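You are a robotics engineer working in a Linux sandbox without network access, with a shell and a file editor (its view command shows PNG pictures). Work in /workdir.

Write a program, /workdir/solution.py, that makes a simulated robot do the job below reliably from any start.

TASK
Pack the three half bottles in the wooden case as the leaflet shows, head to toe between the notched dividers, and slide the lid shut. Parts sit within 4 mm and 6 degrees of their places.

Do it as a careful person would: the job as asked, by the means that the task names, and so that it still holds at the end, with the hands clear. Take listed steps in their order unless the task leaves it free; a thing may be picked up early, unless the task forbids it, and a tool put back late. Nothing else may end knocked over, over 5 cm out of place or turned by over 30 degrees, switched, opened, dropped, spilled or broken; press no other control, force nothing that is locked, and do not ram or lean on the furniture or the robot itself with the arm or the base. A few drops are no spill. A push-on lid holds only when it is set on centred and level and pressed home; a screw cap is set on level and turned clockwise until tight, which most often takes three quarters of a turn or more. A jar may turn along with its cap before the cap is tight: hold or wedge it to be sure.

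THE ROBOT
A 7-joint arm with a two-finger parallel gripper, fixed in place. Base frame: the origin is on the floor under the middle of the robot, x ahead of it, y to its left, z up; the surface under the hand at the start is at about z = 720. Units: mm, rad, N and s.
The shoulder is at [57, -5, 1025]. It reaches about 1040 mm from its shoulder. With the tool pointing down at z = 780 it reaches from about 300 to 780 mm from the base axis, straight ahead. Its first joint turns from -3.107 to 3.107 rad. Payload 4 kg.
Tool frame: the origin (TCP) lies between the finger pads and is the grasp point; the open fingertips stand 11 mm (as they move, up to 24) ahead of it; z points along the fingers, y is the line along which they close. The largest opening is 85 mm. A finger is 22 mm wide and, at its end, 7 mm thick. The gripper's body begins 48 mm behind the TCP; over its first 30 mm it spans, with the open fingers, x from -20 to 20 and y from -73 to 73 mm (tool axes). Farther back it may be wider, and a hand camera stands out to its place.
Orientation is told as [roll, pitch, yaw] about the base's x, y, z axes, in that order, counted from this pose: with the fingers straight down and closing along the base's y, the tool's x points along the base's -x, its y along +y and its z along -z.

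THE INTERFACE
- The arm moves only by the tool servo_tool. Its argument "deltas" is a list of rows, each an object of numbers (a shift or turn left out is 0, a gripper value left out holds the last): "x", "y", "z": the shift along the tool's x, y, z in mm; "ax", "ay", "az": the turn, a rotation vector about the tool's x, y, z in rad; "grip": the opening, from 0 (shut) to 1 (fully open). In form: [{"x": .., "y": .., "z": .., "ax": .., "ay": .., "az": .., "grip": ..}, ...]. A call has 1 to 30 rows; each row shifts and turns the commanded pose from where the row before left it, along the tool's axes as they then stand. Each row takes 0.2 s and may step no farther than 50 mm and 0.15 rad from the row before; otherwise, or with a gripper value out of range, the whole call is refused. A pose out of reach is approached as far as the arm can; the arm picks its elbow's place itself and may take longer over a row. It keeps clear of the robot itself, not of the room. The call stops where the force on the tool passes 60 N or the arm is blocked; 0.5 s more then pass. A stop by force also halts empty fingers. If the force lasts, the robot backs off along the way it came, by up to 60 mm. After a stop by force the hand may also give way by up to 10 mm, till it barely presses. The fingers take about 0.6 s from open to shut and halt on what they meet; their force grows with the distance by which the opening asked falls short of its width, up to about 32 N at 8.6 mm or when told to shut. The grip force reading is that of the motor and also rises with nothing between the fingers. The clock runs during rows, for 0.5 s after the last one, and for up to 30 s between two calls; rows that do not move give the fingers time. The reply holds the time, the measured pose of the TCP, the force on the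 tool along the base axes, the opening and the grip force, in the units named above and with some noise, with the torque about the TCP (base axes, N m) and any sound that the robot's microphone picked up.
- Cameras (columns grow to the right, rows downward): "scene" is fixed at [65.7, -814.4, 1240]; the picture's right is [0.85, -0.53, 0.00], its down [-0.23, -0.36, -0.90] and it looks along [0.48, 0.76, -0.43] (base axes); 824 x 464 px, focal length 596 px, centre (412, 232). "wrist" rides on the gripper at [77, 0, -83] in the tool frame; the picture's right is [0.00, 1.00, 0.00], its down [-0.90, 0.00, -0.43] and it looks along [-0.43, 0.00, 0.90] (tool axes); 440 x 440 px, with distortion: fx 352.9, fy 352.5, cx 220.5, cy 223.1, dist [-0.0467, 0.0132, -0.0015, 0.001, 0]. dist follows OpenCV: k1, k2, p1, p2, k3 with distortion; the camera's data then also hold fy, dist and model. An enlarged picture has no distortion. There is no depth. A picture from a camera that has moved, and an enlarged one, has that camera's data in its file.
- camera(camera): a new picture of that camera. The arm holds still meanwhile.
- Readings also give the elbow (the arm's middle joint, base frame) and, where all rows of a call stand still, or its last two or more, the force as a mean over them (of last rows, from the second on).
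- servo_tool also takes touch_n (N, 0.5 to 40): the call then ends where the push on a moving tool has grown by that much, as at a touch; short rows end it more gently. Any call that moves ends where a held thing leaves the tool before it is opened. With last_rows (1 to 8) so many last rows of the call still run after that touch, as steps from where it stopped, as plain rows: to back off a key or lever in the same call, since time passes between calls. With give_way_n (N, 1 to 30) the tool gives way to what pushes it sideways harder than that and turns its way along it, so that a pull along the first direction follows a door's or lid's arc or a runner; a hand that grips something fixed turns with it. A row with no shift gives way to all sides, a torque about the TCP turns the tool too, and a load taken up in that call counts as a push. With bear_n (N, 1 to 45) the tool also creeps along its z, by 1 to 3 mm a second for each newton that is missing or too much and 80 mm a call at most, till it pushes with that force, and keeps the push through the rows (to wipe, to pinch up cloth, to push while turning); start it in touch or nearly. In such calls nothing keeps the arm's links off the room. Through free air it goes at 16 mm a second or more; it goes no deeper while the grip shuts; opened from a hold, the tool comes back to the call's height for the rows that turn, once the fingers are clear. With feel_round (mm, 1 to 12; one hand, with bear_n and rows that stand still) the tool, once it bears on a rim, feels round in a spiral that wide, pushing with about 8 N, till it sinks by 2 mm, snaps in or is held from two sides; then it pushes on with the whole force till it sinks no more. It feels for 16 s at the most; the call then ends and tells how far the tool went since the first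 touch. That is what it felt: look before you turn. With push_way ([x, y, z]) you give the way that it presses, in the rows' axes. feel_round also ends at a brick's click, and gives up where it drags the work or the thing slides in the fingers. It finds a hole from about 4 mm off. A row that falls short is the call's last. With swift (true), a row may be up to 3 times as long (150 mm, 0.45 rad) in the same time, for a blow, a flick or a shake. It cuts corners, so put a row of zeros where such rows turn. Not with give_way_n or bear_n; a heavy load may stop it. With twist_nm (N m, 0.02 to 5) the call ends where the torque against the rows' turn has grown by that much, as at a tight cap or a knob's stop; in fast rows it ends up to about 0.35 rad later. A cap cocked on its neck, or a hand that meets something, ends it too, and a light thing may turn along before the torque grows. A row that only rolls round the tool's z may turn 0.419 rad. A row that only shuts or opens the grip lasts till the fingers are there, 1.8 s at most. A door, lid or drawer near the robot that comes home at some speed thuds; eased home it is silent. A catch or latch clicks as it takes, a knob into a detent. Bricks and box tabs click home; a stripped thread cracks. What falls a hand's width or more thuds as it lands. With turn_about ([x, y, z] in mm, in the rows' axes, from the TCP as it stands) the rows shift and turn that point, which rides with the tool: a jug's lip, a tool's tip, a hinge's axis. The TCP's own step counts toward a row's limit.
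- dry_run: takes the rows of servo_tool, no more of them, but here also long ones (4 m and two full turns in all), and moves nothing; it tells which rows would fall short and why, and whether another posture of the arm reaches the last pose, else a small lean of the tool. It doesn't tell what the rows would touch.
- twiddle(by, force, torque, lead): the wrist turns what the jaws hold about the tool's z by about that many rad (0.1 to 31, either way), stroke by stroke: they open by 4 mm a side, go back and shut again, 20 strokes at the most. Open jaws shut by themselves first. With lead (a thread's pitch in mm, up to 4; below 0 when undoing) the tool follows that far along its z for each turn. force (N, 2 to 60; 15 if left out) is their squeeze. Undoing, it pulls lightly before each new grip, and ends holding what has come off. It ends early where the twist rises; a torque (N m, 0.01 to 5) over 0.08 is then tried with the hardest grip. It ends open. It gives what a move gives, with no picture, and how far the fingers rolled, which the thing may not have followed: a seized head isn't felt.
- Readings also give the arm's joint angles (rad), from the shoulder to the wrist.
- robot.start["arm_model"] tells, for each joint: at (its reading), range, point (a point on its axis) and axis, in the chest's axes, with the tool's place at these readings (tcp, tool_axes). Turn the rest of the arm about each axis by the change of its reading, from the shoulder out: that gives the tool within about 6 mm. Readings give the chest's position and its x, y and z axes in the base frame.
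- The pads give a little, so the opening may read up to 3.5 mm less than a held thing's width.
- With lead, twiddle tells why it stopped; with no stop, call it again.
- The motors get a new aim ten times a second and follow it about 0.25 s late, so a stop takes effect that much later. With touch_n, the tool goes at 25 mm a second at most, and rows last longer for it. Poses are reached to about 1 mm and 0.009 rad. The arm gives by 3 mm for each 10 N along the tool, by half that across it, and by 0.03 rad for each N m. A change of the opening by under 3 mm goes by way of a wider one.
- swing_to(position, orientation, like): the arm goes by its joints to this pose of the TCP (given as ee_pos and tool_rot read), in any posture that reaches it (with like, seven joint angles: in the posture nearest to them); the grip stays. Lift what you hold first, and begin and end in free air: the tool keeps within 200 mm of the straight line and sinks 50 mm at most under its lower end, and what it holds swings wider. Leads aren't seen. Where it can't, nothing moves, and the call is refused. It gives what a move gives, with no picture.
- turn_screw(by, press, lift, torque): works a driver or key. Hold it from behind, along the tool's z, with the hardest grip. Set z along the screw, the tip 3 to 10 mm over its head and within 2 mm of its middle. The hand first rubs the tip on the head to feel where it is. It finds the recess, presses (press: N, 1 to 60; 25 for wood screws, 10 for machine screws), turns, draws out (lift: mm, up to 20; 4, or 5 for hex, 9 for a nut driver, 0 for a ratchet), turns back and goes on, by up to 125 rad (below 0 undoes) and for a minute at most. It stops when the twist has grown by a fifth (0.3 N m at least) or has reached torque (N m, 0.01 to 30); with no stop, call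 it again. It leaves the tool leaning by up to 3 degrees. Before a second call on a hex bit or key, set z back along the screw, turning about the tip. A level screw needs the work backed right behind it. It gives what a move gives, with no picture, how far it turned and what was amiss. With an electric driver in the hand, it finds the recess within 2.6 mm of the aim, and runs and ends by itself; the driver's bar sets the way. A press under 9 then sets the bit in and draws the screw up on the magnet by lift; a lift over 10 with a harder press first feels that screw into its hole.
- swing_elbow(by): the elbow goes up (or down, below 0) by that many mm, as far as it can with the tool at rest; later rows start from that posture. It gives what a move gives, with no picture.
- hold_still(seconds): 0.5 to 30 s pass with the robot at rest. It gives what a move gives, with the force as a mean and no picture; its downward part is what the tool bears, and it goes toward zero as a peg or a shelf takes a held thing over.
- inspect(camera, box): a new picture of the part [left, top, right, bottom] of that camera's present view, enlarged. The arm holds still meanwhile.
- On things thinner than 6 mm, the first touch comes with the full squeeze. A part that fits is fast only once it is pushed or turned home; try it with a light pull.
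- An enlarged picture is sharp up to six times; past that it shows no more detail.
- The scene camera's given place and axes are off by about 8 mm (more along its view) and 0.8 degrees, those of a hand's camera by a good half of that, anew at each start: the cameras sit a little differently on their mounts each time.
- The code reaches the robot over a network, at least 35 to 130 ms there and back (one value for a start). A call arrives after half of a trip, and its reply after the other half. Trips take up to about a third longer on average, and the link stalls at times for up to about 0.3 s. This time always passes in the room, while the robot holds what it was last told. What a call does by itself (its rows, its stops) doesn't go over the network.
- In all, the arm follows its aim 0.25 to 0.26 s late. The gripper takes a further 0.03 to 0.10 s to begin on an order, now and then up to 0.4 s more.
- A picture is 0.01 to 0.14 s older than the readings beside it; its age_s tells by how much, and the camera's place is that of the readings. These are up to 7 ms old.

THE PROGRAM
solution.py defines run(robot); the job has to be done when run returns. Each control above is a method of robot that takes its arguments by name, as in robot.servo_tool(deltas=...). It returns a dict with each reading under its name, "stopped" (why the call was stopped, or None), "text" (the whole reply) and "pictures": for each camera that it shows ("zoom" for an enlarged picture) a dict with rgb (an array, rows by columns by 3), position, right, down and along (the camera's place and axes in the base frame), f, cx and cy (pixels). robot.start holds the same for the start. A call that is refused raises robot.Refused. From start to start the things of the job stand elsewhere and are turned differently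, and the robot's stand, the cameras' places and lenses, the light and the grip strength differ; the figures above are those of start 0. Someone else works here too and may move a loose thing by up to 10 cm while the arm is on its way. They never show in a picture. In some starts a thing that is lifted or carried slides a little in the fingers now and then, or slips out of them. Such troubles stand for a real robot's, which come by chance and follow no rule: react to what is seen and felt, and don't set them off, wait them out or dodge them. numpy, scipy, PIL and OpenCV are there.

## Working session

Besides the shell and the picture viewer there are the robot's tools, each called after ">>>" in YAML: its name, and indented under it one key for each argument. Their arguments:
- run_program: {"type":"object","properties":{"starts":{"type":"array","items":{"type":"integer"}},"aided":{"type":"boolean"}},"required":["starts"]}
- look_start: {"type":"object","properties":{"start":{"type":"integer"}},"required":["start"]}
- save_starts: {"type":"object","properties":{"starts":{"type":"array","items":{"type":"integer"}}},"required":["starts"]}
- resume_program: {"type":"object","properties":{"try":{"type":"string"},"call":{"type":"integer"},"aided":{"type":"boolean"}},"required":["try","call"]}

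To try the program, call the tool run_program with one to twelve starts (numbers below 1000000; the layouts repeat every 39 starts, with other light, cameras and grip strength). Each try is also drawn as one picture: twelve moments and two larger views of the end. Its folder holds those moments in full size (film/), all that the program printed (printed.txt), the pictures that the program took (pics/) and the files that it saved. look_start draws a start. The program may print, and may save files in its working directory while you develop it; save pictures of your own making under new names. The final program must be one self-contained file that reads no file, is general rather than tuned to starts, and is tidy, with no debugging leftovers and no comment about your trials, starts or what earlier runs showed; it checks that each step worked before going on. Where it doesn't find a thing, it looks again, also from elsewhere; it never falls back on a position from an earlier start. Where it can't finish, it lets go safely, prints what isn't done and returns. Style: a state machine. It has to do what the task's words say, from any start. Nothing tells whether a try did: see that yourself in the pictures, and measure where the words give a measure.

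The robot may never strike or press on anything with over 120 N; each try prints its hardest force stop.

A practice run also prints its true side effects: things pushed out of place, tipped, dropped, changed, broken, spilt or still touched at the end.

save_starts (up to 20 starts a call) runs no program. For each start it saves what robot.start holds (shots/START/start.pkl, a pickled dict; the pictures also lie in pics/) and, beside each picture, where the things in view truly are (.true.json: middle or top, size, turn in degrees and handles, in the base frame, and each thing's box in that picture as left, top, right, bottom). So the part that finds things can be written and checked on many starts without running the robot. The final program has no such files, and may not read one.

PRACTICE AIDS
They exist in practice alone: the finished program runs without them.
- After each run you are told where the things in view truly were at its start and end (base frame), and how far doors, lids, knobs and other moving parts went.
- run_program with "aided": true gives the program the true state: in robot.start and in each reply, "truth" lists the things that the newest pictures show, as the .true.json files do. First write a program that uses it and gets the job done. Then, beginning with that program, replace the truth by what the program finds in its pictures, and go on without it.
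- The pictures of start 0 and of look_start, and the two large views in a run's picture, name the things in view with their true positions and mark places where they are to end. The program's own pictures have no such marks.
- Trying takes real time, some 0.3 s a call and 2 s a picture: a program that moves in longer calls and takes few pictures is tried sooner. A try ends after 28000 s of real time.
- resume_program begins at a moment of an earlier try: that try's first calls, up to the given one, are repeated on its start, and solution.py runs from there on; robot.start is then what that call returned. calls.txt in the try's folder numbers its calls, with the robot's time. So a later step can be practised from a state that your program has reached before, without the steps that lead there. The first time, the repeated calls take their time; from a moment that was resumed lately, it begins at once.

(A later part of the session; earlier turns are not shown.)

```bash
cd /workdir && cat src/g_machine.py
```

```text
# ---------------------------------------------------------------- the job

class Packer:
    """The state machine: each state is a method that returns the next state."""

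    TRAVEL_Z = TABLE_Z + 200.0
    MOST_SETBACKS, MOST_MOVES, MOST_MOVES_FOR_LABEL = 10, 26, 14

    def __init__(self, robot):
        self.arm, self.scene = Arm(robot), Scene()
        self.part = None  # the part that is being dealt with
        self.hindered = None  # the bottle that it is moved out of the way of
        self.way = None
        self.hold = None  # its pose in the tool's frame while it is held
        self.origin = None  # its pose when it was gripped

    def run(self):
        state = State.SURVEY
        state = _resume(self) or state  #DBG
        while state is not State.DONE:
            _mark(self, state)  #DBG
            try:
                state = getattr(self, state.name.lower())()
            except Setback as setback:
                print(f"{state.name.lower()}, {self.part.name if self.part else 'case'}: {setback}")
                _p('!!', setback)  #DBG
                if self.part:
                    self.part.setbacks += 1
                hopeless = self.part is None or self.part.setbacks > self.MOST_SETBACKS + 3
                state = State.FINISH if hopeless else State.RECOVER

    # ------------------------------------------------------------ looking

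    def travel(self, goal, **pace):
        """Go to a pose, passing above everything on the table."""
        start = self.arm.pose
        over = [self.arm.kinematics.drawn_in(shifted(end, (self.TRAVEL_Z - end[2, 3]) * Z))
                for end in (start, goal) if end[2, 3] < self.TRAVEL_Z - 15]
        self.arm.move(*over if apart(start, goal)[0] > 60 else (), goal, **pace)

    def viewpoint(self, target, distance, tilt, heading=-math.pi):
        """The tool's pose to see a point from, or None; it tilts outward or inward as far as the reach asks."""
        outward = np.cross(target - self.arm.kinematics.shoulder, Z)
        for extra in sorted(np.arange(-8, 16) * 0.05, key=abs):
            tool = tool_pose((0, 0, 0), heading, extra * outward / norm(outward) - tilt * Y)
            tool = shifted(tool, target - carried(tool @ CAMERA_ON_TOOL, distance * np.array([0, -0.13, 1])))
            if self.arm.kinematics.margin(tool) > 0.1:
                return tool
        return None

    def look(self, *views):
        """Pictures from those of the views that are within reach."""
        shots = []
        for tool in (self.viewpoint(*view) for view in views):
            if tool is not None:
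                self.travel(tool, exact=False)
                shots.append(self.arm.shot())
        if not shots:
            raise Setback("no view of the place is within reach")
        return shots

    def look_round(self, target, distance):
        return self.look((target, distance, 0.15, -1.5 * math.pi), (target, distance, 0.7), (target, distance, 0.2),
                         (target, distance, 0.15, -0.5 * math.pi))

    def look_over_table(self, shift=0.0):
        return self.look(*((np.array([610 - shift, y + 2 * shift, TABLE_Z + 40]), 480, 0.35) for y in (-270, 50, 370)))

    def look_at_case(self):
        """Two pictures of the case, whose pose is measured anew; if it was moved, it is searched for."""
        scene = self.scene
        for _ in range(2):
            middle = carried(scene.case, (CASE_RIM - 20) * Z)
            shots = self.look((middle + 55 * Y, 335, 0.35), (middle - 55 * Y, 335, 0.35))
            if scene.track_case(shots):
                return shots
            if not (scene.retrace_case(shots) or scene.retrace_case(self.look_over_table())):
                break
        raise Setback("the case is not to be seen")

    def sight_divider(self, freedom):
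        """Measure in one picture how the held divider sits in the fingers and where the case is."""
        part, shot = self.part, self.arm.shot()
        fit = self.scene.fit([shot], part, shot.tool @ self.hold, freedom, (4, 2, 1, 0.7))
        if fit.share > 0.6 and fit.weakest > 0.5:
            self.hold = inverse(shot.tool) @ fit.pose
        part.pose = shot.tool @ self.hold
        if not self.scene.track_case([shot], (0, 1)):
            raise Setback("the case is not where it was")

    # ------------------------------------------------------------ handling

    def tool_for(self, place):
        """The tool's pose at which the held part has a pose."""
        return place @ inverse(self.hold)

    def lift(self):
        """Raise the held part until it can pass over the case."""
        arm = self.arm
        start = arm.pose
        arm.move(shifted(start, 25 * Z), step=6)
        arm.move(arm.kinematics.drawn_in(shifted(start, self.part.lift_from(start @ self.hold) * Z)), step=25)

    def bring_over(self, goal):
        self.arm.move(self.arm.kinematics.drawn_in(shifted(self.tool_for(goal), self.part.lift_from(goal) * Z)),
                      step=30, turn=0.12)

    def set_down(self, goal):
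        """Lower the held part to a pose until something bears it, and let go."""
        arm, tool = self.arm, self.tool_for(goal)
        middle = self.hold[:3, 3]
        touched = False
        if arm.pose[2, 3] > tool[2, 3] + 20:
            arm.settle(shifted(tool, (arm.pose - tool)[2, 3] * Z), middle, 0.9)
            touched = arm.feel(shifted(tool, 12 * Z), 5, 4.0)
        if touched and arm.pose[2, 3] > tool[2, 3] + 25:
            raise Setback("it met something on the way down")
        if not touched:
            arm.settle(shifted(tool, 12 * Z), middle)
            if not arm.feel(shifted(tool, -10 * Z), 5, 1.0):
                raise Setback("nothing bears it")
        _p('    at', _d(goal, arm.pose @ self.hold))  #DBG
        self.let_go()

    def forget_hold(self):
        """Take the part to be where the hand last had it."""
        part, place = self.part, self.arm.pose @ self.hold
        part.pose, self.hold = part.straightened(place), None
        if isinstance(part, Bottle):
            part.roll = wrapped(part.roll + turn_of(inverse(part.pose) @ place)[0])

    def let_go(self):
        arm = self.arm
        arm.grip(self.way.grasp.release)
        self.forget_hold()
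        arm.feel(backed(arm.pose, 25), 15, 5.0)
        arm.move(backed(arm.pose, 70), exact=False)
        arm.grip(85)

    # ------------------------------------------------------------ states

    def survey(self):
        """Look over the table, find the case, learn the camera's mount from views all round it, and find the parts."""
        scene = self.scene
        for shift in (0, 50, -50):
            overview = self.look_over_table(shift)
            found = scene.spot_case(overview)
            if found is not None:
                middle = carried(found.pose, CASE_RIM * Z)
                shots = self.look((middle, 330, 0.15, -1.5 * math.pi), (middle + 70 * Y, 380, 0.3), (middle, 310, 0.7),
                                  (middle - 70 * Y, 380, 0.3), (middle, 330, 0.15, -0.5 * math.pi))
                if scene.calibrate(overview + shots, found.pose) or scene.calibrate(shots, found.pose):
                    break
        else:
            raise Setback("it is not to be seen")
        for part in scene.parts:
            fit = scene.spot_level(overview, part)
            part.pose = part.home = fit and fit.pose
        # A closer look at the rack shows the labels, and whatever the overview has missed there.
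        seen = [bottle.pose[:3, 3] for bottle in scene.bottles if bottle.pose is not None]
        shots = self.look((np.mean(seen, axis=0), 320, 0.35)) if seen else overview
        for bottle in scene.bottles:
            fit = bottle.pose is not None and scene.identify(shots, bottle, [bottle.pose]) or scene.spot_level(shots, bottle)
            if fit:
                scene.set_part(shots, bottle, fit.pose)
                bottle.home = bottle.pose
        return State.CHOOSE

    def choose(self):
        """Go on with the next part; but first look for any that has not been seen yet."""
        waiting = [part for part in self.scene.parts if not part.packed]
        self.part = min(waiting, key=lambda part: part.pose is not None, default=None)
        self.hindered = None
        return State.FIND if self.part else State.FINISH

    def find(self):
        """Look for the part where it was, if that was on its stand."""
        scene, part = self.scene, self.part
        if part.pose is None or abs(part.pose[2, 3] - part.rest_height) > 6 or part.pose[2, 2] < 0.99:
            return State.SEARCH
        shots = self.look((part.pose[:3, 3], *part.view))
        level = pose((*part.pose[:2, 3], part.rest_height), yaw_of(part.pose) * Z)
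        fit = scene.identify(shots, part, [level])
        if fit is None or fit.share < part.least_share + 0.05 or apart(fit.pose, level)[0] > 8:
            return State.SEARCH
        scene.set_part(shots, part, fit.pose)
        return State.PLAN

    def search(self):
        """Look for the part from several sides: around where it was, then all over the table."""
        scene, part, last = self.scene, self.part, self.part.pose
        targets = [np.array([x, y, TABLE_Z + 60]) for y in (350, 50, -250, 600, -500) for x in (470, 690)]
        if last is not None:
            targets = sorted([np.r_[last[:2, 3], TABLE_Z + 60], *targets], key=lambda target: norm(target - last[:3, 3]))
        for target in targets:
            shots = self.look_round(target, 380)
            if last is not None and norm((target - last[:3, 3])[:2]) < 170:
                fit = scene.spot_near(shots, part, pose(target, yaw_of(last) * Z))
            else:
                fit = scene.spot_level(shots, part) or scene.spot_fallen(shots, part)
            if fit and norm((fit.pose[:3, 3] - target)[:2]) > 40:
                shots = self.look_round(fit.pose[:3, 3], 350)
                fit = scene.identify(shots, part, [fit.pose], FREE)
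            if fit:
                break
        else:
            part.setbacks += self.MOST_SETBACKS // 2
            raise Setback("it is not to be seen")
        scene.set_part(shots, part, fit.pose)
        for other in scene.parts:
            if other is not part and not other.packed and other.pose is not None and apart(other.pose, part.pose)[0] < 200:
                fit = scene.identify(shots, other, [other.pose], FREE)
                if fit and apart(fit.pose, other.pose)[0] > 3:
                    other.pose = fit.pose
        if last is None:
            part.home = part.pose
        return State.CHOOSE if last is None else State.PLAN

    def plan(self):
        """Choose a way to the part's seat, or to a place from which it can go on."""
        scene, part = self.scene, self.part
        if scene.is_seated(part) and self.hindered is None and (not isinstance(part, Bottle) or abs(part.roll) < 0.09
                                                               or part.moves >= self.MOST_MOVES_FOR_LABEL):
            part.packed = True
            scene.set_case(scene.case)
            return State.PRESS_HOME if isinstance(part, Divider) and not part.lower else State.CHOOSE
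        if part.moves >= self.MOST_MOVES:
            return State.FINISH
        planner = Planner(self.arm.kinematics, scene, part)
        if isinstance(part, Bottle):
            return self.plan_bottle(planner)
        if isinstance(part, Divider):
            self.way = (planner.into_slots() or planner.onto_end_wall(part.pose, part.pinches(part.pose))
                        or planner.across_corner())
        else:
            self.way = planner.into_grooves()
        if self.way is None:
            raise Setback("there is no room to grip it")
        return State.PICK

    def plan_bottle(self, planner):
        """A bottle is rolled until its label will end on top; a neighbour that leaves no room for that is moved."""
        scene, part = self.scene, self.part
        if self.hindered:
            cradles = scene.free_cradles(part, self.hindered)
            if any(apart(part.pose, cradle)[0] < 10 for cradle in cradles):
                return State.CHOOSE
            self.way = planner.into_cradle(cradles)
        else:
            anyhow = planner.label_anyhow(part.pose)
            self.way = planner.label_up() if part.moves < self.MOST_MOVES_FOR_LABEL else anyhow
            if scene.is_seated(part):
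                self.way = planner.in_place(-part.roll) or self.way
            elif anyhow and scene.is_cradled(part) and (self.way is None or self.way.cost > anyhow.cost + 0.8):
                self.way = planner.in_place(planner.label_error(anyhow)) or self.way
            self.way = self.way or planner.into_cradle(scene.free_cradles(part, part))
            for other in scene.bottles if self.way is None else ():
                near = min(apart(other.pose, place)[0] for place in (part.pose, scene.seat(part))) < 100
                if other is not part and near and scene.free_cradles(other, part) and other.moves < self.MOST_MOVES_FOR_LABEL:
                    self.part, self.hindered, other.packed = other, part, False
                    return State.FIND
            self.way = self.way or anyhow
        if self.way is None:
            raise Setback("there is no room to grip it")
        return State.PICK

    def pick(self):
        """Make sure that the part is still there, go round it gently and shut the fingers."""
        arm, part, grasp = self.arm, self.part, self.way.grasp
        _p('    way', self.way.state.name, 'cost %.2f' % self.way.cost, grasp.tool[:3, 3].round(1), 'z', self.way.pick[:3, 2].round(2), self.way.put[:3, 2].round(2), 'to', _sh(self.way.goal))  #DBG
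        self.travel(arm.kinematics.drawn_in(shifted(backed(self.way.pick, 45), 65 * Z)))
        arm.grip(grasp.opening)
        level = part.pose[2, 2] > 0.9999
        fit = self.scene.fit([arm.shot()], part, part.pose, LEVEL if level else FREE, (3, 1.5, 1))
        if fit.seen > 20 and fit.share < 0.4:
            raise Setback("it has moved")
        if level and fit.share > 0.6 and apart(fit.pose, part.pose)[0] < 3:
            part.pose = between(part.pose, fit.pose, 0.6)
        tool = part.pose @ grasp.approach
        arm.move(backed(tool, 45), backed(tool, 22), step=25)
        arm.settle(backed(tool, 22), slack=0.9)
        if not arm.feel(tool, 4):
            arm.settle(tool, slack=1.2)
        elif apart(arm.pose, tool)[0] > 4:
            raise Setback("the fingers met something")
        else:
            arm.feel(backed(arm.pose, 2), 15)
        part.moves += 1
        self.origin = part.pose
        miss = inverse(arm.pose) @ tool
        arm.clasp(grasp.width)
        # The pads centre the part and square it; what else the hand is off by stays.
        self.hold = pose(miss[:3, 3] * (1, 0, 1), turn_of(miss) * Y) @ inverse(grasp.tool)
        arm.shot()  #DBG
        return State.CARRY

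    def carry(self):
        arm, part, goal = self.arm, self.part, self.way.goal
        if self.way.state is State.ROLL_BOTTLE or isinstance(part, Lid) and self.scene.lid_depth(self.origin):
            return self.way.state
        self.lift()
        if isinstance(part, Bottle) and arm.opening < arm.held_width - 1.0:
            raise Setback("it has slid toward the fingertips")
        if not isinstance(part, Lid):
            self.bring_over(goal)
        return self.way.state

    def slot_divider(self):
        """Level the divider on the case's sides, line it up over its slots and lower it, giving way to the sides."""
        arm, scene, part = self.arm, self.scene, self.part
        rest = inverse(scene.case) @ self.way.goal
        drop = CASE_RIM + DIVIDER_HALF_HEIGHT - rest[2, 3]
        self.sight_divider((1,))
        # Pressed on both walls, it turns back from any slide in the fingers, and its height there is known.
        on_rim = scene.case @ shifted(rest, drop * Z - math.copysign(14, rest[0, 3]) * X)
        arm.settle(shifted(self.tool_for(on_rim), (arm.pose - self.tool_for(on_rim))[2, 3] * Z), slack=0.9)
        if not arm.feel(shifted(self.tool_for(on_rim), -6 * Z), 7, 1.5):
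            raise Setback("the case's sides do not bear it")
        _p('    levelled', _d(on_rim, arm.pose @ self.hold))  #DBG
        sunk = (arm.pose - self.tool_for(on_rim))[2, 3]
        if sunk > 11:
            raise Setback("it hangs askew")
        self.hold = inverse(arm.pose) @ shifted(arm.pose @ self.hold, -sunk * Z)
        arm.move(shifted(self.tool_for(scene.case @ rest), (drop + 6) * Z), step=8)
        self.sight_divider((0, 1))
        tool = self.tool_for(scene.case @ rest)
        # A rub at the end far from the fingers would pivot the divider and jam it, so it keeps to the near end.
        near = (tool @ self.hold)[:3, 0] * np.sign(self.hold[0, 0])
        entry = shifted(tool, (drop + 3) * Z + 0.3 * near + part.nudge)
        arm.settle(entry, carried(self.hold, -DIVIDER_HALF_HEIGHT * Z))
        start = arm.pose
        touched = arm.feel(shifted(start, -11 * Z), 4, 1.0, 1.5)
        stuck = abs(arm.load()[1] @ arm.pose[:3, 1]) > 0.14 or touched and arm.pose[2, 3] > entry[2, 3] - 6
        pushed, rubs = (arm.pose - start)[:3, 3] @ near, 0
        for depth in (16, 34, drop + 3):
            aim = shifted(entry, max(0.4, pushed) * near - depth * Z)
            while not stuck and arm.feel(aim, 4, 2.0, 1.5) and apart(arm.pose, tool)[0] > 12:
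                rubs += 1
                stuck = rubs > 2
        _p('    entry off %.1f pushed %.1f rubs %d' % ((start - entry)[:3, 3] @ near, pushed, rubs))  #DBG
        if stuck:
            part.nudge = 0.5 * part.nudge + np.clip(pushed, -0.6, 0.6) * near
            raise Setback("it does not go down the slots")
        arm.shot()  #DBG
        self.let_go()
        part.pose = scene.seat(part)
        return State.CHECK

    def roll_bottle(self):
        """Turn the bottle about its axis, with its weight just taken off what it lies in."""
        start = self.arm.pose @ self.hold
        turn = turn_of(inverse(self.origin) @ self.way.goal)[0]
        angles = np.linspace(0, turn, 1 + math.ceil(abs(turn) / 0.05))
        self.arm.move(*(shifted(self.tool_for(start @ turned(X, angle)), 3 * Z) for angle in angles), step=5)
        self.arm.move(self.tool_for(start @ turned(X, turn)), step=5)
        self.let_go()
        return State.CHECK if self.scene.is_seated(self.part) else State.FIND

    def seat_bottle(self):
        self.set_down(self.way.goal)
        return State.CHECK

    def slide_lid(self):
        """Feel for the grooves from above, as the lid's nose hangs low by an unknown amount, then push it home."""
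        arm, lid = self.arm, self.part

        def at(depth, height=0.7):
            return self.tool_for(self.scene.case @ lid.in_grooves(depth, height))

        entered = self.scene.lid_depth(self.origin)
        if entered is None:
            arm.move(at(-12, CASE_RIM - GROOVE_LOW + lid.droop), step=25, turn=0.1)
            if arm.opening > arm.held_width + 0.3:
                raise Setback("it hangs askew")
            arm.move(at(-12, 50), step=15)
            if arm.feel(at(-12, 11), 3, 4.0):
                raise Setback("it met something in front of the case")
            for height in np.arange(11, -3, -1.5):
                arm.settle(at(-4, height), carried(self.hold, -LID_HALF_X * X))
                if not arm.feel(at(14, height), 2.5, 1.0):
                    break
                arm.feel(at(-4, height), 20)
            else:
                raise Setback("it does not enter the grooves")
            _p('    entered at', height)  #DBG
            arm.feel(at(30), 4, 1.0, 2.0)
            entered = 30
        force = 5
        for depth in (depth for depth in (80, 160, lid.HOME_DEPTH - 10) if depth > entered):
            while arm.feel(at(depth), force, 4.0, 1.5) and force < 11:
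                force += 2
        arm.feel(at(lid.HOME_DEPTH + 5), force, 1.0, 1.5)
        _p('    at', _d(self.scene.seat(lid), arm.pose @ self.hold))  #DBG
        self.let_go()
        return State.CHECK

    def set_aside(self):
        self.set_down(self.way.goal)
        return State.CHOOSE if self.hindered else State.FIND

    def check(self):
        """Look whether the part is in its seat, and whether the bottles that were packed still are."""
        scene, part = self.scene, self.part
        shots = self.look_at_case()
        for other in scene.bottles if isinstance(part, Bottle) else ():
            if other.packed:
                fit = scene.identify(shots, other, [other.pose])
                other.pose = fit.pose if fit else other.pose
                other.packed = fit is not None and scene.is_seated(other)
        if isinstance(part, Lid):
            fit = scene.fit(shots, part, scene.seat(part), (0,), (6, 3, 2, 1))
            fit = fit if fit.weakest > 0.5 else None
        else:
            fit = scene.identify(shots, part, [scene.seat(part)], (0, 1, 2, 4, 5))
        if fit is None:
            return State.FIND
        scene.set_part(shots, part, fit.pose)
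        return State.PLAN

    def press_home(self):
        """Press an upper divider down near each end with the shut fingers, since the lid has to pass over it."""
        arm, part, seat = self.arm, self.part, self.scene.seat(self.part)
        part.packed = False
        arm.grip(0)
        heading = yaw_of(seat) + math.pi * round((heading_of(arm.pose) - yaw_of(seat)) / math.pi)
        heights = []
        for along in (-75, 75, -75, 75):
            top = carried(seat, (along, 0, DIVIDER_HALF_HEIGHT))
            tools = [backed(tool_pose(top + 11 * abs(math.sin(pitch)) * Z, heading, pitch * seat[:3, 1]), tip_reach(0))
                     for pitch in (0, -0.2, 0.2)]
            tool = max(tools, key=lambda tool: min(arm.kinematics.margin(tool), 0.2))
            arm.move(shifted(tool, 40 * Z), shifted(tool, 14 * Z), step=30)
            arm.feel(shifted(tool, -5 * Z), 8 + 3 * len(heights), 1.0)
            heights.append(arm.pose[2, 3] - tool[2, 3])
            _p('    pressed', round(heights[-1], 1))  #DBG
            arm.move(shifted(tool, 40 * Z), step=20)
            if len(heights) > 1 and max(heights[-2:]) < 1.2:
                part.packed = True
                break
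        arm.grip(85)
        if part.packed:
            return State.CHOOSE
        part.pose = shifted(seat, max(5.0, np.mean(heights[-2:])) * Z)
        return State.PLAN

    def recover(self):
        """Free the hand and draw it back, then look at the case and for the part."""
        arm, part = self.arm, self.part
        arm.shot()  #DBG
        if arm.held_width:
            return State.PUT_BACK
        if self.hold is not None:
            self.forget_hold()
        elif self.way and arm.opening < self.way.grasp.opening - 2:
            arm.grip(self.way.grasp.opening)
        if arm.pose[2, 3] < self.TRAVEL_Z:
            arm.feel(backed(arm.pose, 70), 15, 5.0)
        arm.grip(85)
        return State.CHECK if part.setbacks <= self.MOST_SETBACKS else State.FINISH

    def put_back(self):
        """Set the held part down to grip it anew: the lid or an upright divider on the case, else where it was taken."""
        arm, scene, part, grasp = self.arm, self.scene, self.part, self.way.grasp
        if isinstance(part, Lid) and scene.lid_depth(arm.pose @ self.hold):
            self.let_go()
            return State.CHECK
        arm.feel(shifted(arm.pose, part.lift_from(arm.pose @ self.hold) * Z), 25, 4.0, 8.0)
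        goal = self.origin
        if isinstance(part, Lid):
            goal = scene.case @ pose((30, 0, CASE_RIM))
        elif isinstance(part, Divider) and grasp.width == part.THICK:
            self.look_at_case()
            way = Planner(arm.kinematics, scene, part).onto_end_wall(self.origin, [grasp])
            goal = way.goal if way else goal
        self.bring_over(goal)
        try:
            self.set_down(goal)
        except Setback:
            if not arm.held_width:
                raise
            arm.feel(shifted(arm.pose, -100 * Z), 5, 4.0)
            self.let_go()
        return State.CHECK if part.setbacks <= self.MOST_SETBACKS else State.FINISH

    def finish(self):
        """Leave the hand open and clear, and tell what is left undone."""
        arm = self.arm
        with contextlib.suppress(Setback):
            if arm.held_width:
                arm.feel(shifted(arm.pose, -150 * Z), 5, 4.0)
                self.let_go()
            arm.feel(shifted(arm.pose, max(0.0, self.TRAVEL_Z + 40 - arm.pose[2, 3]) * Z), 20, 5.0)
        undone = [part.name for part in self.scene.parts if not part.packed]
        print(f"Not packed: {', '.join(undone)}." if undone else "The case is packed and shut.")
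        return State.DONE


def run(robot):
    robot = _Log(robot)  #DBG
    Packer(robot).run()
```

```bash
cd /workdir && cat src/d_parts.py src/e_scene.py
```

```text
# ---------------------------------------------------------------- the parts, and how to hold them

class Grasp:
    """The tool's pose in a part's frame as it holds the part, and as it comes to grip it if that differs."""

    def __init__(self, tool, width, gap, cost, approach=None):
        self.tool, self.approach = tool, tool if approach is None else approach
        self.width, self.opening, self.release, self.cost = width, width + gap, width + 5, cost


class Part:
    """A thing to pack, with its seat in the case's frame.

    Its pose is where it was last seen and its home where it first lay, on its stand; both may be None.
    """

    view = (300.0, 0.4)
    least_share = 0.7
    droop = 30.0  # how far it may hang down after a slide in the fingers

    def __init__(self, name, shape, seat, stand=None):
        self.name, self.shape, self.seat, self.stand = name, shape, seat, stand
        self.fallen_shapes = [shape]
        self.pose = self.home = None
        self.packed = False
        self.moves = self.setbacks = 0

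    def has_colour(self, vision, shots, place):
        """Whether what has this part's shape at a pose has its colour too."""
        return True

    def straightened(self, place):
        """Of the poses that look alike, the one that the part is described by."""
        return place

    def lift_from(self, place):
        """How far the part has to rise from a pose to pass over the case."""
        corners = [corner for box in self.shape.solids for corner in itertools.product(*zip(*box))]
        return max(30.0, TABLE_Z + CASE_RIM + self.droop - carried(place, corners)[:, 2].min())


class Divider(Part):
    rest_height = TABLE_Z + 25.0
    weight = 0.5
    view = (300.0, 0.0)
    THICK = 2 * DIVIDER_HALF_THICK
    END_LAND = DIVIDER_HALF_LENGTH - 12.0

    def __init__(self, wood, lower):
        height = CASE_FLOOR + DIVIDER_HALF_HEIGHT * (1 if lower else 3)
        stand = Solid([((-50, -20, -25), (50, 20, -19)), ((-50, -20, -25), (-34, 20, -10)), ((34, -20, -25), (50, 20, -10))])
        super().__init__(f"{'lower' if lower else 'upper'} {wood} divider", DividerShape(wood, lower),
                         pose((-SLOT_X if wood == "dark" else SLOT_X, 0, height), math.pi / 2 * Z), stand)
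        self.fallen_shapes = [*(FallenDividerShape(self.shape, k * math.pi / 4) for k in (2, 1, 3)), self.shape]
        self.wood, self.lower = wood, lower
        self.nudge = np.zeros(3)  # how the slots pushed it aside when it did not go in
        self.lands = [s * x for x in (self.shape.land, self.END_LAND) for s in (-1, 1)]

    def has_colour(self, vision, shots, place):
        colour = vision.colour(shots, place, [(x + dx, 0, z) for x in self.lands for dx in (-6, 0, 6) for z in (8, 17)])
        return colour is not None and (colour[1] < 0.66 * colour[0]) == (self.wood == "dark")

    def pinch(self, spin, along, depth, pitch, twist=0.0):
        """By the faces, from the top edge. With a twist, the fingers tip a lying divider up as they shut."""
        tips = (along, 0, DIVIDER_HALF_HEIGHT - depth - 8 * abs(math.sin(pitch)) * bool(twist))
        tool = turned(Z, spin) @ backed(tool_pose(tips, math.pi, -pitch * Y), tip_reach(self.THICK))
        hinge = pose(-DIVIDER_HALF_HEIGHT * Z)
        return Grasp(tool, self.THICK, 16 + 20 * abs(twist), abs(pitch) + 4 * abs(twist) + abs(along) / 150,
                     hinge @ turned(X, twist) @ inverse(hinge) @ tool)

    def slotting_grasps(self):
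        """Beside the middle notch, pitched so that the camera sees the divider's end."""
        along = self.shape.land if self.lower else 42.0
        return [self.pinch(spin, along, 13, pitch) for spin in (0, math.pi) for pitch in (0.25, 0.35)]

    def pinches(self, place):
        """All grasps by the faces that suit the way the divider stands or lies."""
        twists = [0.0] if place[2, 2] > 0.7 else -np.sign(place[2, 1]) * np.array([0, 0.3, 0.45, 0.6])
        return [self.pinch(spin, along, 15, pitch, twist) for spin, along, pitch, twist in
                itertools.product((0, math.pi), self.lands, np.arange(-2, 3) * 0.3, twists)]

    def spans(self, place):
        """The grasps by the edges of a lying divider: on its lands, or with a finger in a wide notch."""
        back = -DIVIDER_HALF_HEIGHT if self.lower else DIVIDER_HALF_HEIGHT
        strips = [(x, 2 * DIVIDER_HALF_HEIGHT, abs(x) / 150) for x in self.lands]
        strips += [(x, 9.5, 1.5) for x, radius in self.shape.notches if radius == BODY_NOTCH]
        face_up = turned(X, -math.copysign(math.pi / 2, place[2, 1]))
        grasps = []
        for (along, width, cost), heading, pitch, depth in itertools.product(strips, (0, math.pi), (0, -0.3, 0.3), (12, 6.5)):
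            tips = (DIVIDER_HALF_THICK - depth + 11 * abs(math.sin(pitch))) * Z
            tool = pose((along, 0, back - math.copysign(width / 2, back))) @ face_up @ tool_pose(tips, heading, pitch * Y)
            grasps.append(Grasp(backed(tool, tip_reach(width)), width, 12, cost + 2 * abs(pitch) - depth / 10))
        return grasps


class Bottle(Part):
    """Its pose leaves out its roll, which is the turn of its label from the top."""

    rest_height = TABLE_Z + 43.0
    weight = 6.5
    least_share = 0.55
    BALANCE, GRIP_DEPTH, WALL_LEAN = -20.0, 10.0, 0.38
    ANGLE_STEP = 0.02

    def __init__(self, wine, side):
        stand = Solid([((-96, -43, -43), (96, 43, -37)), ((-92, -43, -43), (-78, 43, -10)), ((78, -43, -43), (92, 43, -10))])
        super().__init__(f"{wine} bottle", BottleShape(),
                         pose((0, side * NOTCH_PITCH, 43.5), (0 if side else math.pi) * Z), stand)
        self.wine, self.side = wine, side
        self.roll, self.label = 0.0, None

    def has_colour(self, vision, shots, place):
        capsule = np.vstack([arc(x * X, NECK_RADIUS, Z, Y, np.linspace(-0.7, 0.7, 5), X)[:, :3]
                             for x in np.linspace(72, 114, 8)])
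        colour = vision.colour(shots, place, capsule)
        if colour is None:
            return False
        red, green, blue = colour
        if green < 0.45 * red and blue < 0.45 * red:
            return self.wine == "red"
        return self.wine == "white" if blue < 0.45 * green else self.wine == "rose" and blue > max(0.75 * red, 70)

    def straightened(self, place):
        return pose(place[:3, 3], yaw_of(place) * Z) @ turned(Y, -math.asin(place[2, 0]))

    def unrolled_print(self, vision, shot):
        """The print on the bottle's upper side, unrolled: rows go round the bottle."""
        x, angle = np.meshgrid(np.arange(-65, 4, 0.7), np.arange(-52, 53) * self.ANGLE_STEP)
        surface = np.dstack([x, -BOTTLE_RADIUS * np.sin(angle), BOTTLE_RADIUS * np.cos(angle)])
        grey = sample(shot.rgb, vision.pixels(shot, carried(self.pose, surface)))[..., 1]
        grey /= np.percentile(grey, 80, axis=1, keepdims=True) + 20
        return ndimage.gaussian_filter(grey, 1.0) - ndimage.gaussian_filter(grey, (12, 1.0))

    def read_roll(self, vision, shots):
        """Measure the roll against the label as it first lay, on top; a label out of sight is underneath."""
        prints = [self.unrolled_print(vision, shot) for shot in shots]
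        if self.label is None:
            self.label = prints[0]
        rows, matches = len(self.label), []
        for seen, shift in itertools.product(prints, range(-65, 66)):
            now, then = seen[max(0, shift):rows + min(0, shift)], self.label[max(0, -shift):rows + min(0, -shift), 4:-4]
            matches.append((cv2.matchTemplate(now, then, cv2.TM_CCOEFF_NORMED).max() * math.sqrt(len(now) / rows), shift))
        likeness, shift = max(matches)
        _p('    roll', self.name, 'was %.2f' % self.roll, 'seen %.2f (%.2f)' % (shift * self.ANGLE_STEP, likeness))  #DBG
        if likeness > 0.3:
            self.roll = shift * self.ANGLE_STEP
        elif abs(self.roll) < 1.0:
            self.roll = math.pi

    def grasp(self, style, lean):
        """About the bottle's point of balance; a style is a heading, a pitch and an offset along the bottle."""
        heading, pitch, offset = style
        tool = pose((self.BALANCE + offset, 0, 0), lean * X) @ tool_pose((0, 0, 0), heading, pitch * Y)
        return Grasp(backed(tool, tip_reach(2 * BOTTLE_RADIUS) - self.GRIP_DEPTH), 2 * BOTTLE_RADIUS, 9,
                     1.5 * abs(pitch) + abs(offset) / 25 + 0.2 * abs(lean))

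    @staticmethod
    def styles():
        return itertools.product((0, math.pi), np.arange(-3, 4) * 0.1, (0, -34, 25))


class Lid(Part):
    rest_height = TABLE_Z + 26.0
    weight = 2.0
    droop = 75.0
    view = (370.0, 0.4)
    HOME_DEPTH = 2 * CASE_HALF_X - WALL

    def __init__(self):
        super().__init__("lid", LidShape(), self.in_grooves(self.HOME_DEPTH))

    @staticmethod
    def in_grooves(depth, height=0.0):
        """The lid's pose in the case's frame with its nose so far inside the mouth and so high over the grooves' floor."""
        return pose((CASE_HALF_X + LID_HALF_X - depth, 0, GROOVE_LOW + height))

    @staticmethod
    def grasps():
        """By the batten, leaning along it; a lean that brings the camera near the batten is the last choice."""
        for heading, lean in itertools.product((-math.pi / 2, math.pi / 2), np.arange(-7, 8) * 0.15):
            tips = (LID_HALF_X - BATTEN_WIDTH / 2, 0, LID_THICK + 1.5 + 11 * abs(math.sin(lean)))
            tool = backed(tool_pose(tips, heading, lean * X), tip_reach(BATTEN_WIDTH))
            yield Grasp(tool, BATTEN_WIDTH, 20, 2 * abs(lean) + 1.5 * (tool[2, 0] < -0.45))


# ---------------------------------------------------------------- what is on the table

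class Scene:
    """What is known of the things on the table, and how pictures bring it up to date."""

    def __init__(self):
        self.vision = Vision()
        self.case_shape, self.case = CaseShape(), None
        # The leaflet's order; the middle bottle goes in last, as the hand needs its room for the outer ones.
        self.bottles = [Bottle("rose", 1), Bottle("red", -1), Bottle("white", 0)]
        self.parts = [Divider("dark", True), Divider("pale", True), *self.bottles,
                      Divider("dark", False), Divider("pale", False), Lid()]

    def seat(self, part):
        return self.case @ part.seat

    def others(self, part):
        """The shapes and poses of everything known but a part, or but the case for None."""
        things = [(other.shape, other.pose) for other in self.parts if other is not part and other.pose is not None]
        return things if part is None else [(self.case_shape, self.case), *things]

    def obstacles(self, part):
        return self.others(part) + [(other.stand, other.home) for other in self.parts
                                    if other.stand and other.home is not None]

    def cradles(self):
        return [bottle.home for bottle in self.bottles if bottle.home is not None]

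    def free_cradles(self, bottle, shunned):
        """The places on the rack that no other bottle lies in or across, and that are not next to a shunned one."""
        others = [other for other in self.bottles if other is not bottle and other.pose is not None]
        axis = np.outer(np.linspace(-110, 110, 12), X)
        return [cradle for cradle in self.cradles() if apart(cradle, shunned.pose)[0] > (10 if shunned is bottle else 100)
                and all(other.shape.distance(carried(inverse(other.pose) @ cradle, axis)) > 33 for other in others)]

    def is_cradled(self, bottle):
        return any(distance < 20 and angle < 0.06 for distance, angle in (apart(bottle.pose, cradle) for cradle in self.cradles()))

    def is_seated(self, part):
        offset = inverse(self.seat(part)) @ part.pose
        along = abs(offset[0, 0]) if isinstance(part, Divider) else offset[0, 0]
        return norm(offset[:3, 3] * (1, 1, 0.6)) < 2.8 and along > math.cos(0.05) and offset[2, 2] > 0.95

    def lid_depth(self, place):
        """How far the nose of the lid at a pose is in the grooves, or None."""
        offset = inverse(self.case) @ place
        x, y, z = carried(offset, -LID_HALF_X * X)
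        engaged = -CASE_HALF_X < x < CASE_HALF_X - 6 and abs(y) < 7 and abs(z - GROOVE_LOW) < 7
        return CASE_HALF_X - x if engaged and norm(turn_of(offset)) < 0.1 else None

    def fit(self, shots, part, place, freedom, reaches):
        """Fit a part, or the case for None, minding what the other things hide."""
        shape = self.case_shape if part is None else part.fallen_shapes[0] if freedom == FREE else part.shape
        fit = self.vision.fit(shots, shape, place, freedom, reaches,
                              [(other.boxes, where) for other, where in self.others(part)])
        _p('    fit', part.name if part else 'case', _sh(fit.pose), 'share %.2f/%d wk %.2f' % (fit.share, fit.seen, fit.weakest), 'd', _d(place, fit.pose))  #DBG
        return fit

    def set_case(self, place):
        self.case = place
        for part in self.parts:
            if part.packed:
                part.pose = self.seat(part)

    def spot_case(self, shots):
        """Where something like the case stands, as yet with any of its sides as the mouth; or None."""
        fits = [self.fit(shots, None, place, UPRIGHT, (10, 6, 3, 2, 1))
                for place in self.vision.search(shots, self.case_shape, TABLE_Z, 4)]
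        return max((fit for fit in fits if fit.seen > 150), key=lambda fit: fit.share, default=None)

    def calibrate(self, shots, place):
        """Learn the camera's mount and the case's pose from pictures all round it; tells whether they agree."""
        trials = []
        for quarter in range(4):
            vision = Vision()
            trials.append((vision.fit(shots, self.case_shape, place @ turned(Z, quarter * math.pi / 2), UPRIGHT,
                                      (24, 18, 12, 8, 5, 3, 2, 1.5, 1, 1), calibrate=True), vision))
            _p('    calibrated', _sh(trials[-1][0].pose), trials[-1][0].share, vision.mount[:3, 3].round(2), turn_of(vision.mount).round(4))  #DBG
        fit, vision = max(trials, key=lambda trial: trial[0].merit)
        if fit.share > 0.8:
            self.vision = vision
            self.set_case(fit.pose)
        return fit.share > 0.8

    def track_case(self, shots, freedom=LEVEL):
        """Measure the case near where it was; tells whether it is there."""
        fit = self.fit(shots, None, self.case, freedom, (8, 4, 2, 1))
        if fit.share > 0.6 and fit.weakest > 0.4:
            self.set_case(fit.pose)
        return fit.share > 0.6 and fit.weakest > 0.4

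    def retrace_case(self, shots):
        """Search for the case after it was moved; tells whether it was found."""
        found = self.spot_case(shots)
        if found is None:
            return False
        trials = [self.fit(shots, None, shifted(found.pose, (self.case - found.pose)[2, 3] * Z)
                           @ turned(Z, quarter * math.pi / 2), LEVEL, (8, 4, 2, 1)) for quarter in range(4)]
        fit = max(trials, key=lambda trial: trial.merit)
        if fit.share > 0.7:
            self.set_case(fit.pose)
        return fit.share > 0.7

    def polished(self, shots, part, fit):
        """The best fit that is reached in small hops, since close parallel edges can hold a fit beside the truth."""
        hops = [pose(s * shift, s * turn) for shift, turn in ((4 * Y, 0 * X), (4 * Z, 0 * X), (0 * X, 0.25 * X)) for s in (-1, 1)]
        for _ in range(4):
            best = max((self.fit(shots, part, fit.pose @ hop, FREE, (3, 2, 1)) for hop in hops), key=lambda fit: fit.merit)
            if best.merit < fit.merit + 0.2:
                break
            fit = best
        return fit

    def is_possible(self, part, place):
        """Whether a part can be at a pose: it is not one of its kind, nor inside the table, the case or the lid."""
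        core = carried(place, np.outer(np.linspace(-100, 100, 21), X))
        lid = self.parts[-1]
        solids = [(self.case_shape, self.case)] + [(lid.shape, lid.pose)] * (isinstance(part, Divider) and lid.pose is not None)
        twins = [other.pose for other in self.parts if other is not part and type(other) is type(part)
                 and other.pose is not None]
        return (core[:, 2].min() > TABLE_Z - 2 and all(apart(place, twin)[0] > 12 for twin in twins)
                and all(shape.distance(carried(inverse(where), core)) > 0 for shape, where in solids))

    def identify(self, shots, part, places, freedom=LEVEL):
        """The best fit of a part that starts from any of the places; or None."""
        fits = [self.fit(shots, part, place, freedom, (8, 5, 3, 2, 1)) for place in places]
        if freedom == FREE:
            fits += [self.fit(shots, part, place, FREE, (3, 2, 1)) for place in places]
            fits = [self.polished(shots, part, fit) for fit in sorted(fits, key=lambda fit: -fit.merit)[:4]] + fits
        for fit in sorted(fits, key=lambda fit: -fit.merit):
            fit.pose = part.straightened(fit.pose)
            if (fit.share >= part.least_share and fit.weakest > 0.3 and fit.seen > 40
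                    and self.is_possible(part, fit.pose) and part.has_colour(self.vision, shots, fit.pose)):
                return fit
        return None

    def spot_level(self, shots, part):
        """Search for a part that lies as it does on its stand."""
        return self.identify(shots, part, self.vision.search(shots, part.shape, part.rest_height, 6))

    def spot_fallen(self, shots, part, around=None, spread=math.pi):
        """Search for a part that lies on the table, or around a pose for one that may lie in any way."""
        count = 32 // len(part.fallen_shapes)
        return self.identify(shots, part, [place for shape in part.fallen_shapes for place in self.vision.search(
            shots, shape, TABLE_Z + shape.lowest, count, around, spread)], FREE)

    def spot_near(self, shots, part, around):
        """Search for a part where it was, then in line with a pose nearby, then turned in any way."""
        fits = []
        for attempt in (lambda: self.identify(shots, part, [part.pose], FREE),
                        lambda: self.spot_fallen(shots, part, around, 0.4), lambda: self.spot_fallen(shots, part, around)):
            fits += filter(None, [attempt()])
            if any(fit.share > part.least_share + 0.1 for fit in fits):
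                break
        return max(fits, key=lambda fit: fit.merit, default=None)

    def set_part(self, shots, part, place):
        """Take a measured pose, made exact where the part rests on its stand or in the grooves."""
        level = pose((*place[:2, 3], part.rest_height), yaw_of(place) * Z)
        depth = self.lid_depth(place) if isinstance(part, Lid) else None
        distance, angle = apart(place, level)
        if depth is not None:
            place = self.case @ part.in_grooves(depth)
        elif 0 < distance < 3 and angle < 0.04:
            place = self.fit(shots, part, level, LEVEL, (3, 2, 1)).pose
        part.pose = place
        if isinstance(part, Bottle):
            part.read_roll(self.vision, shots)
```

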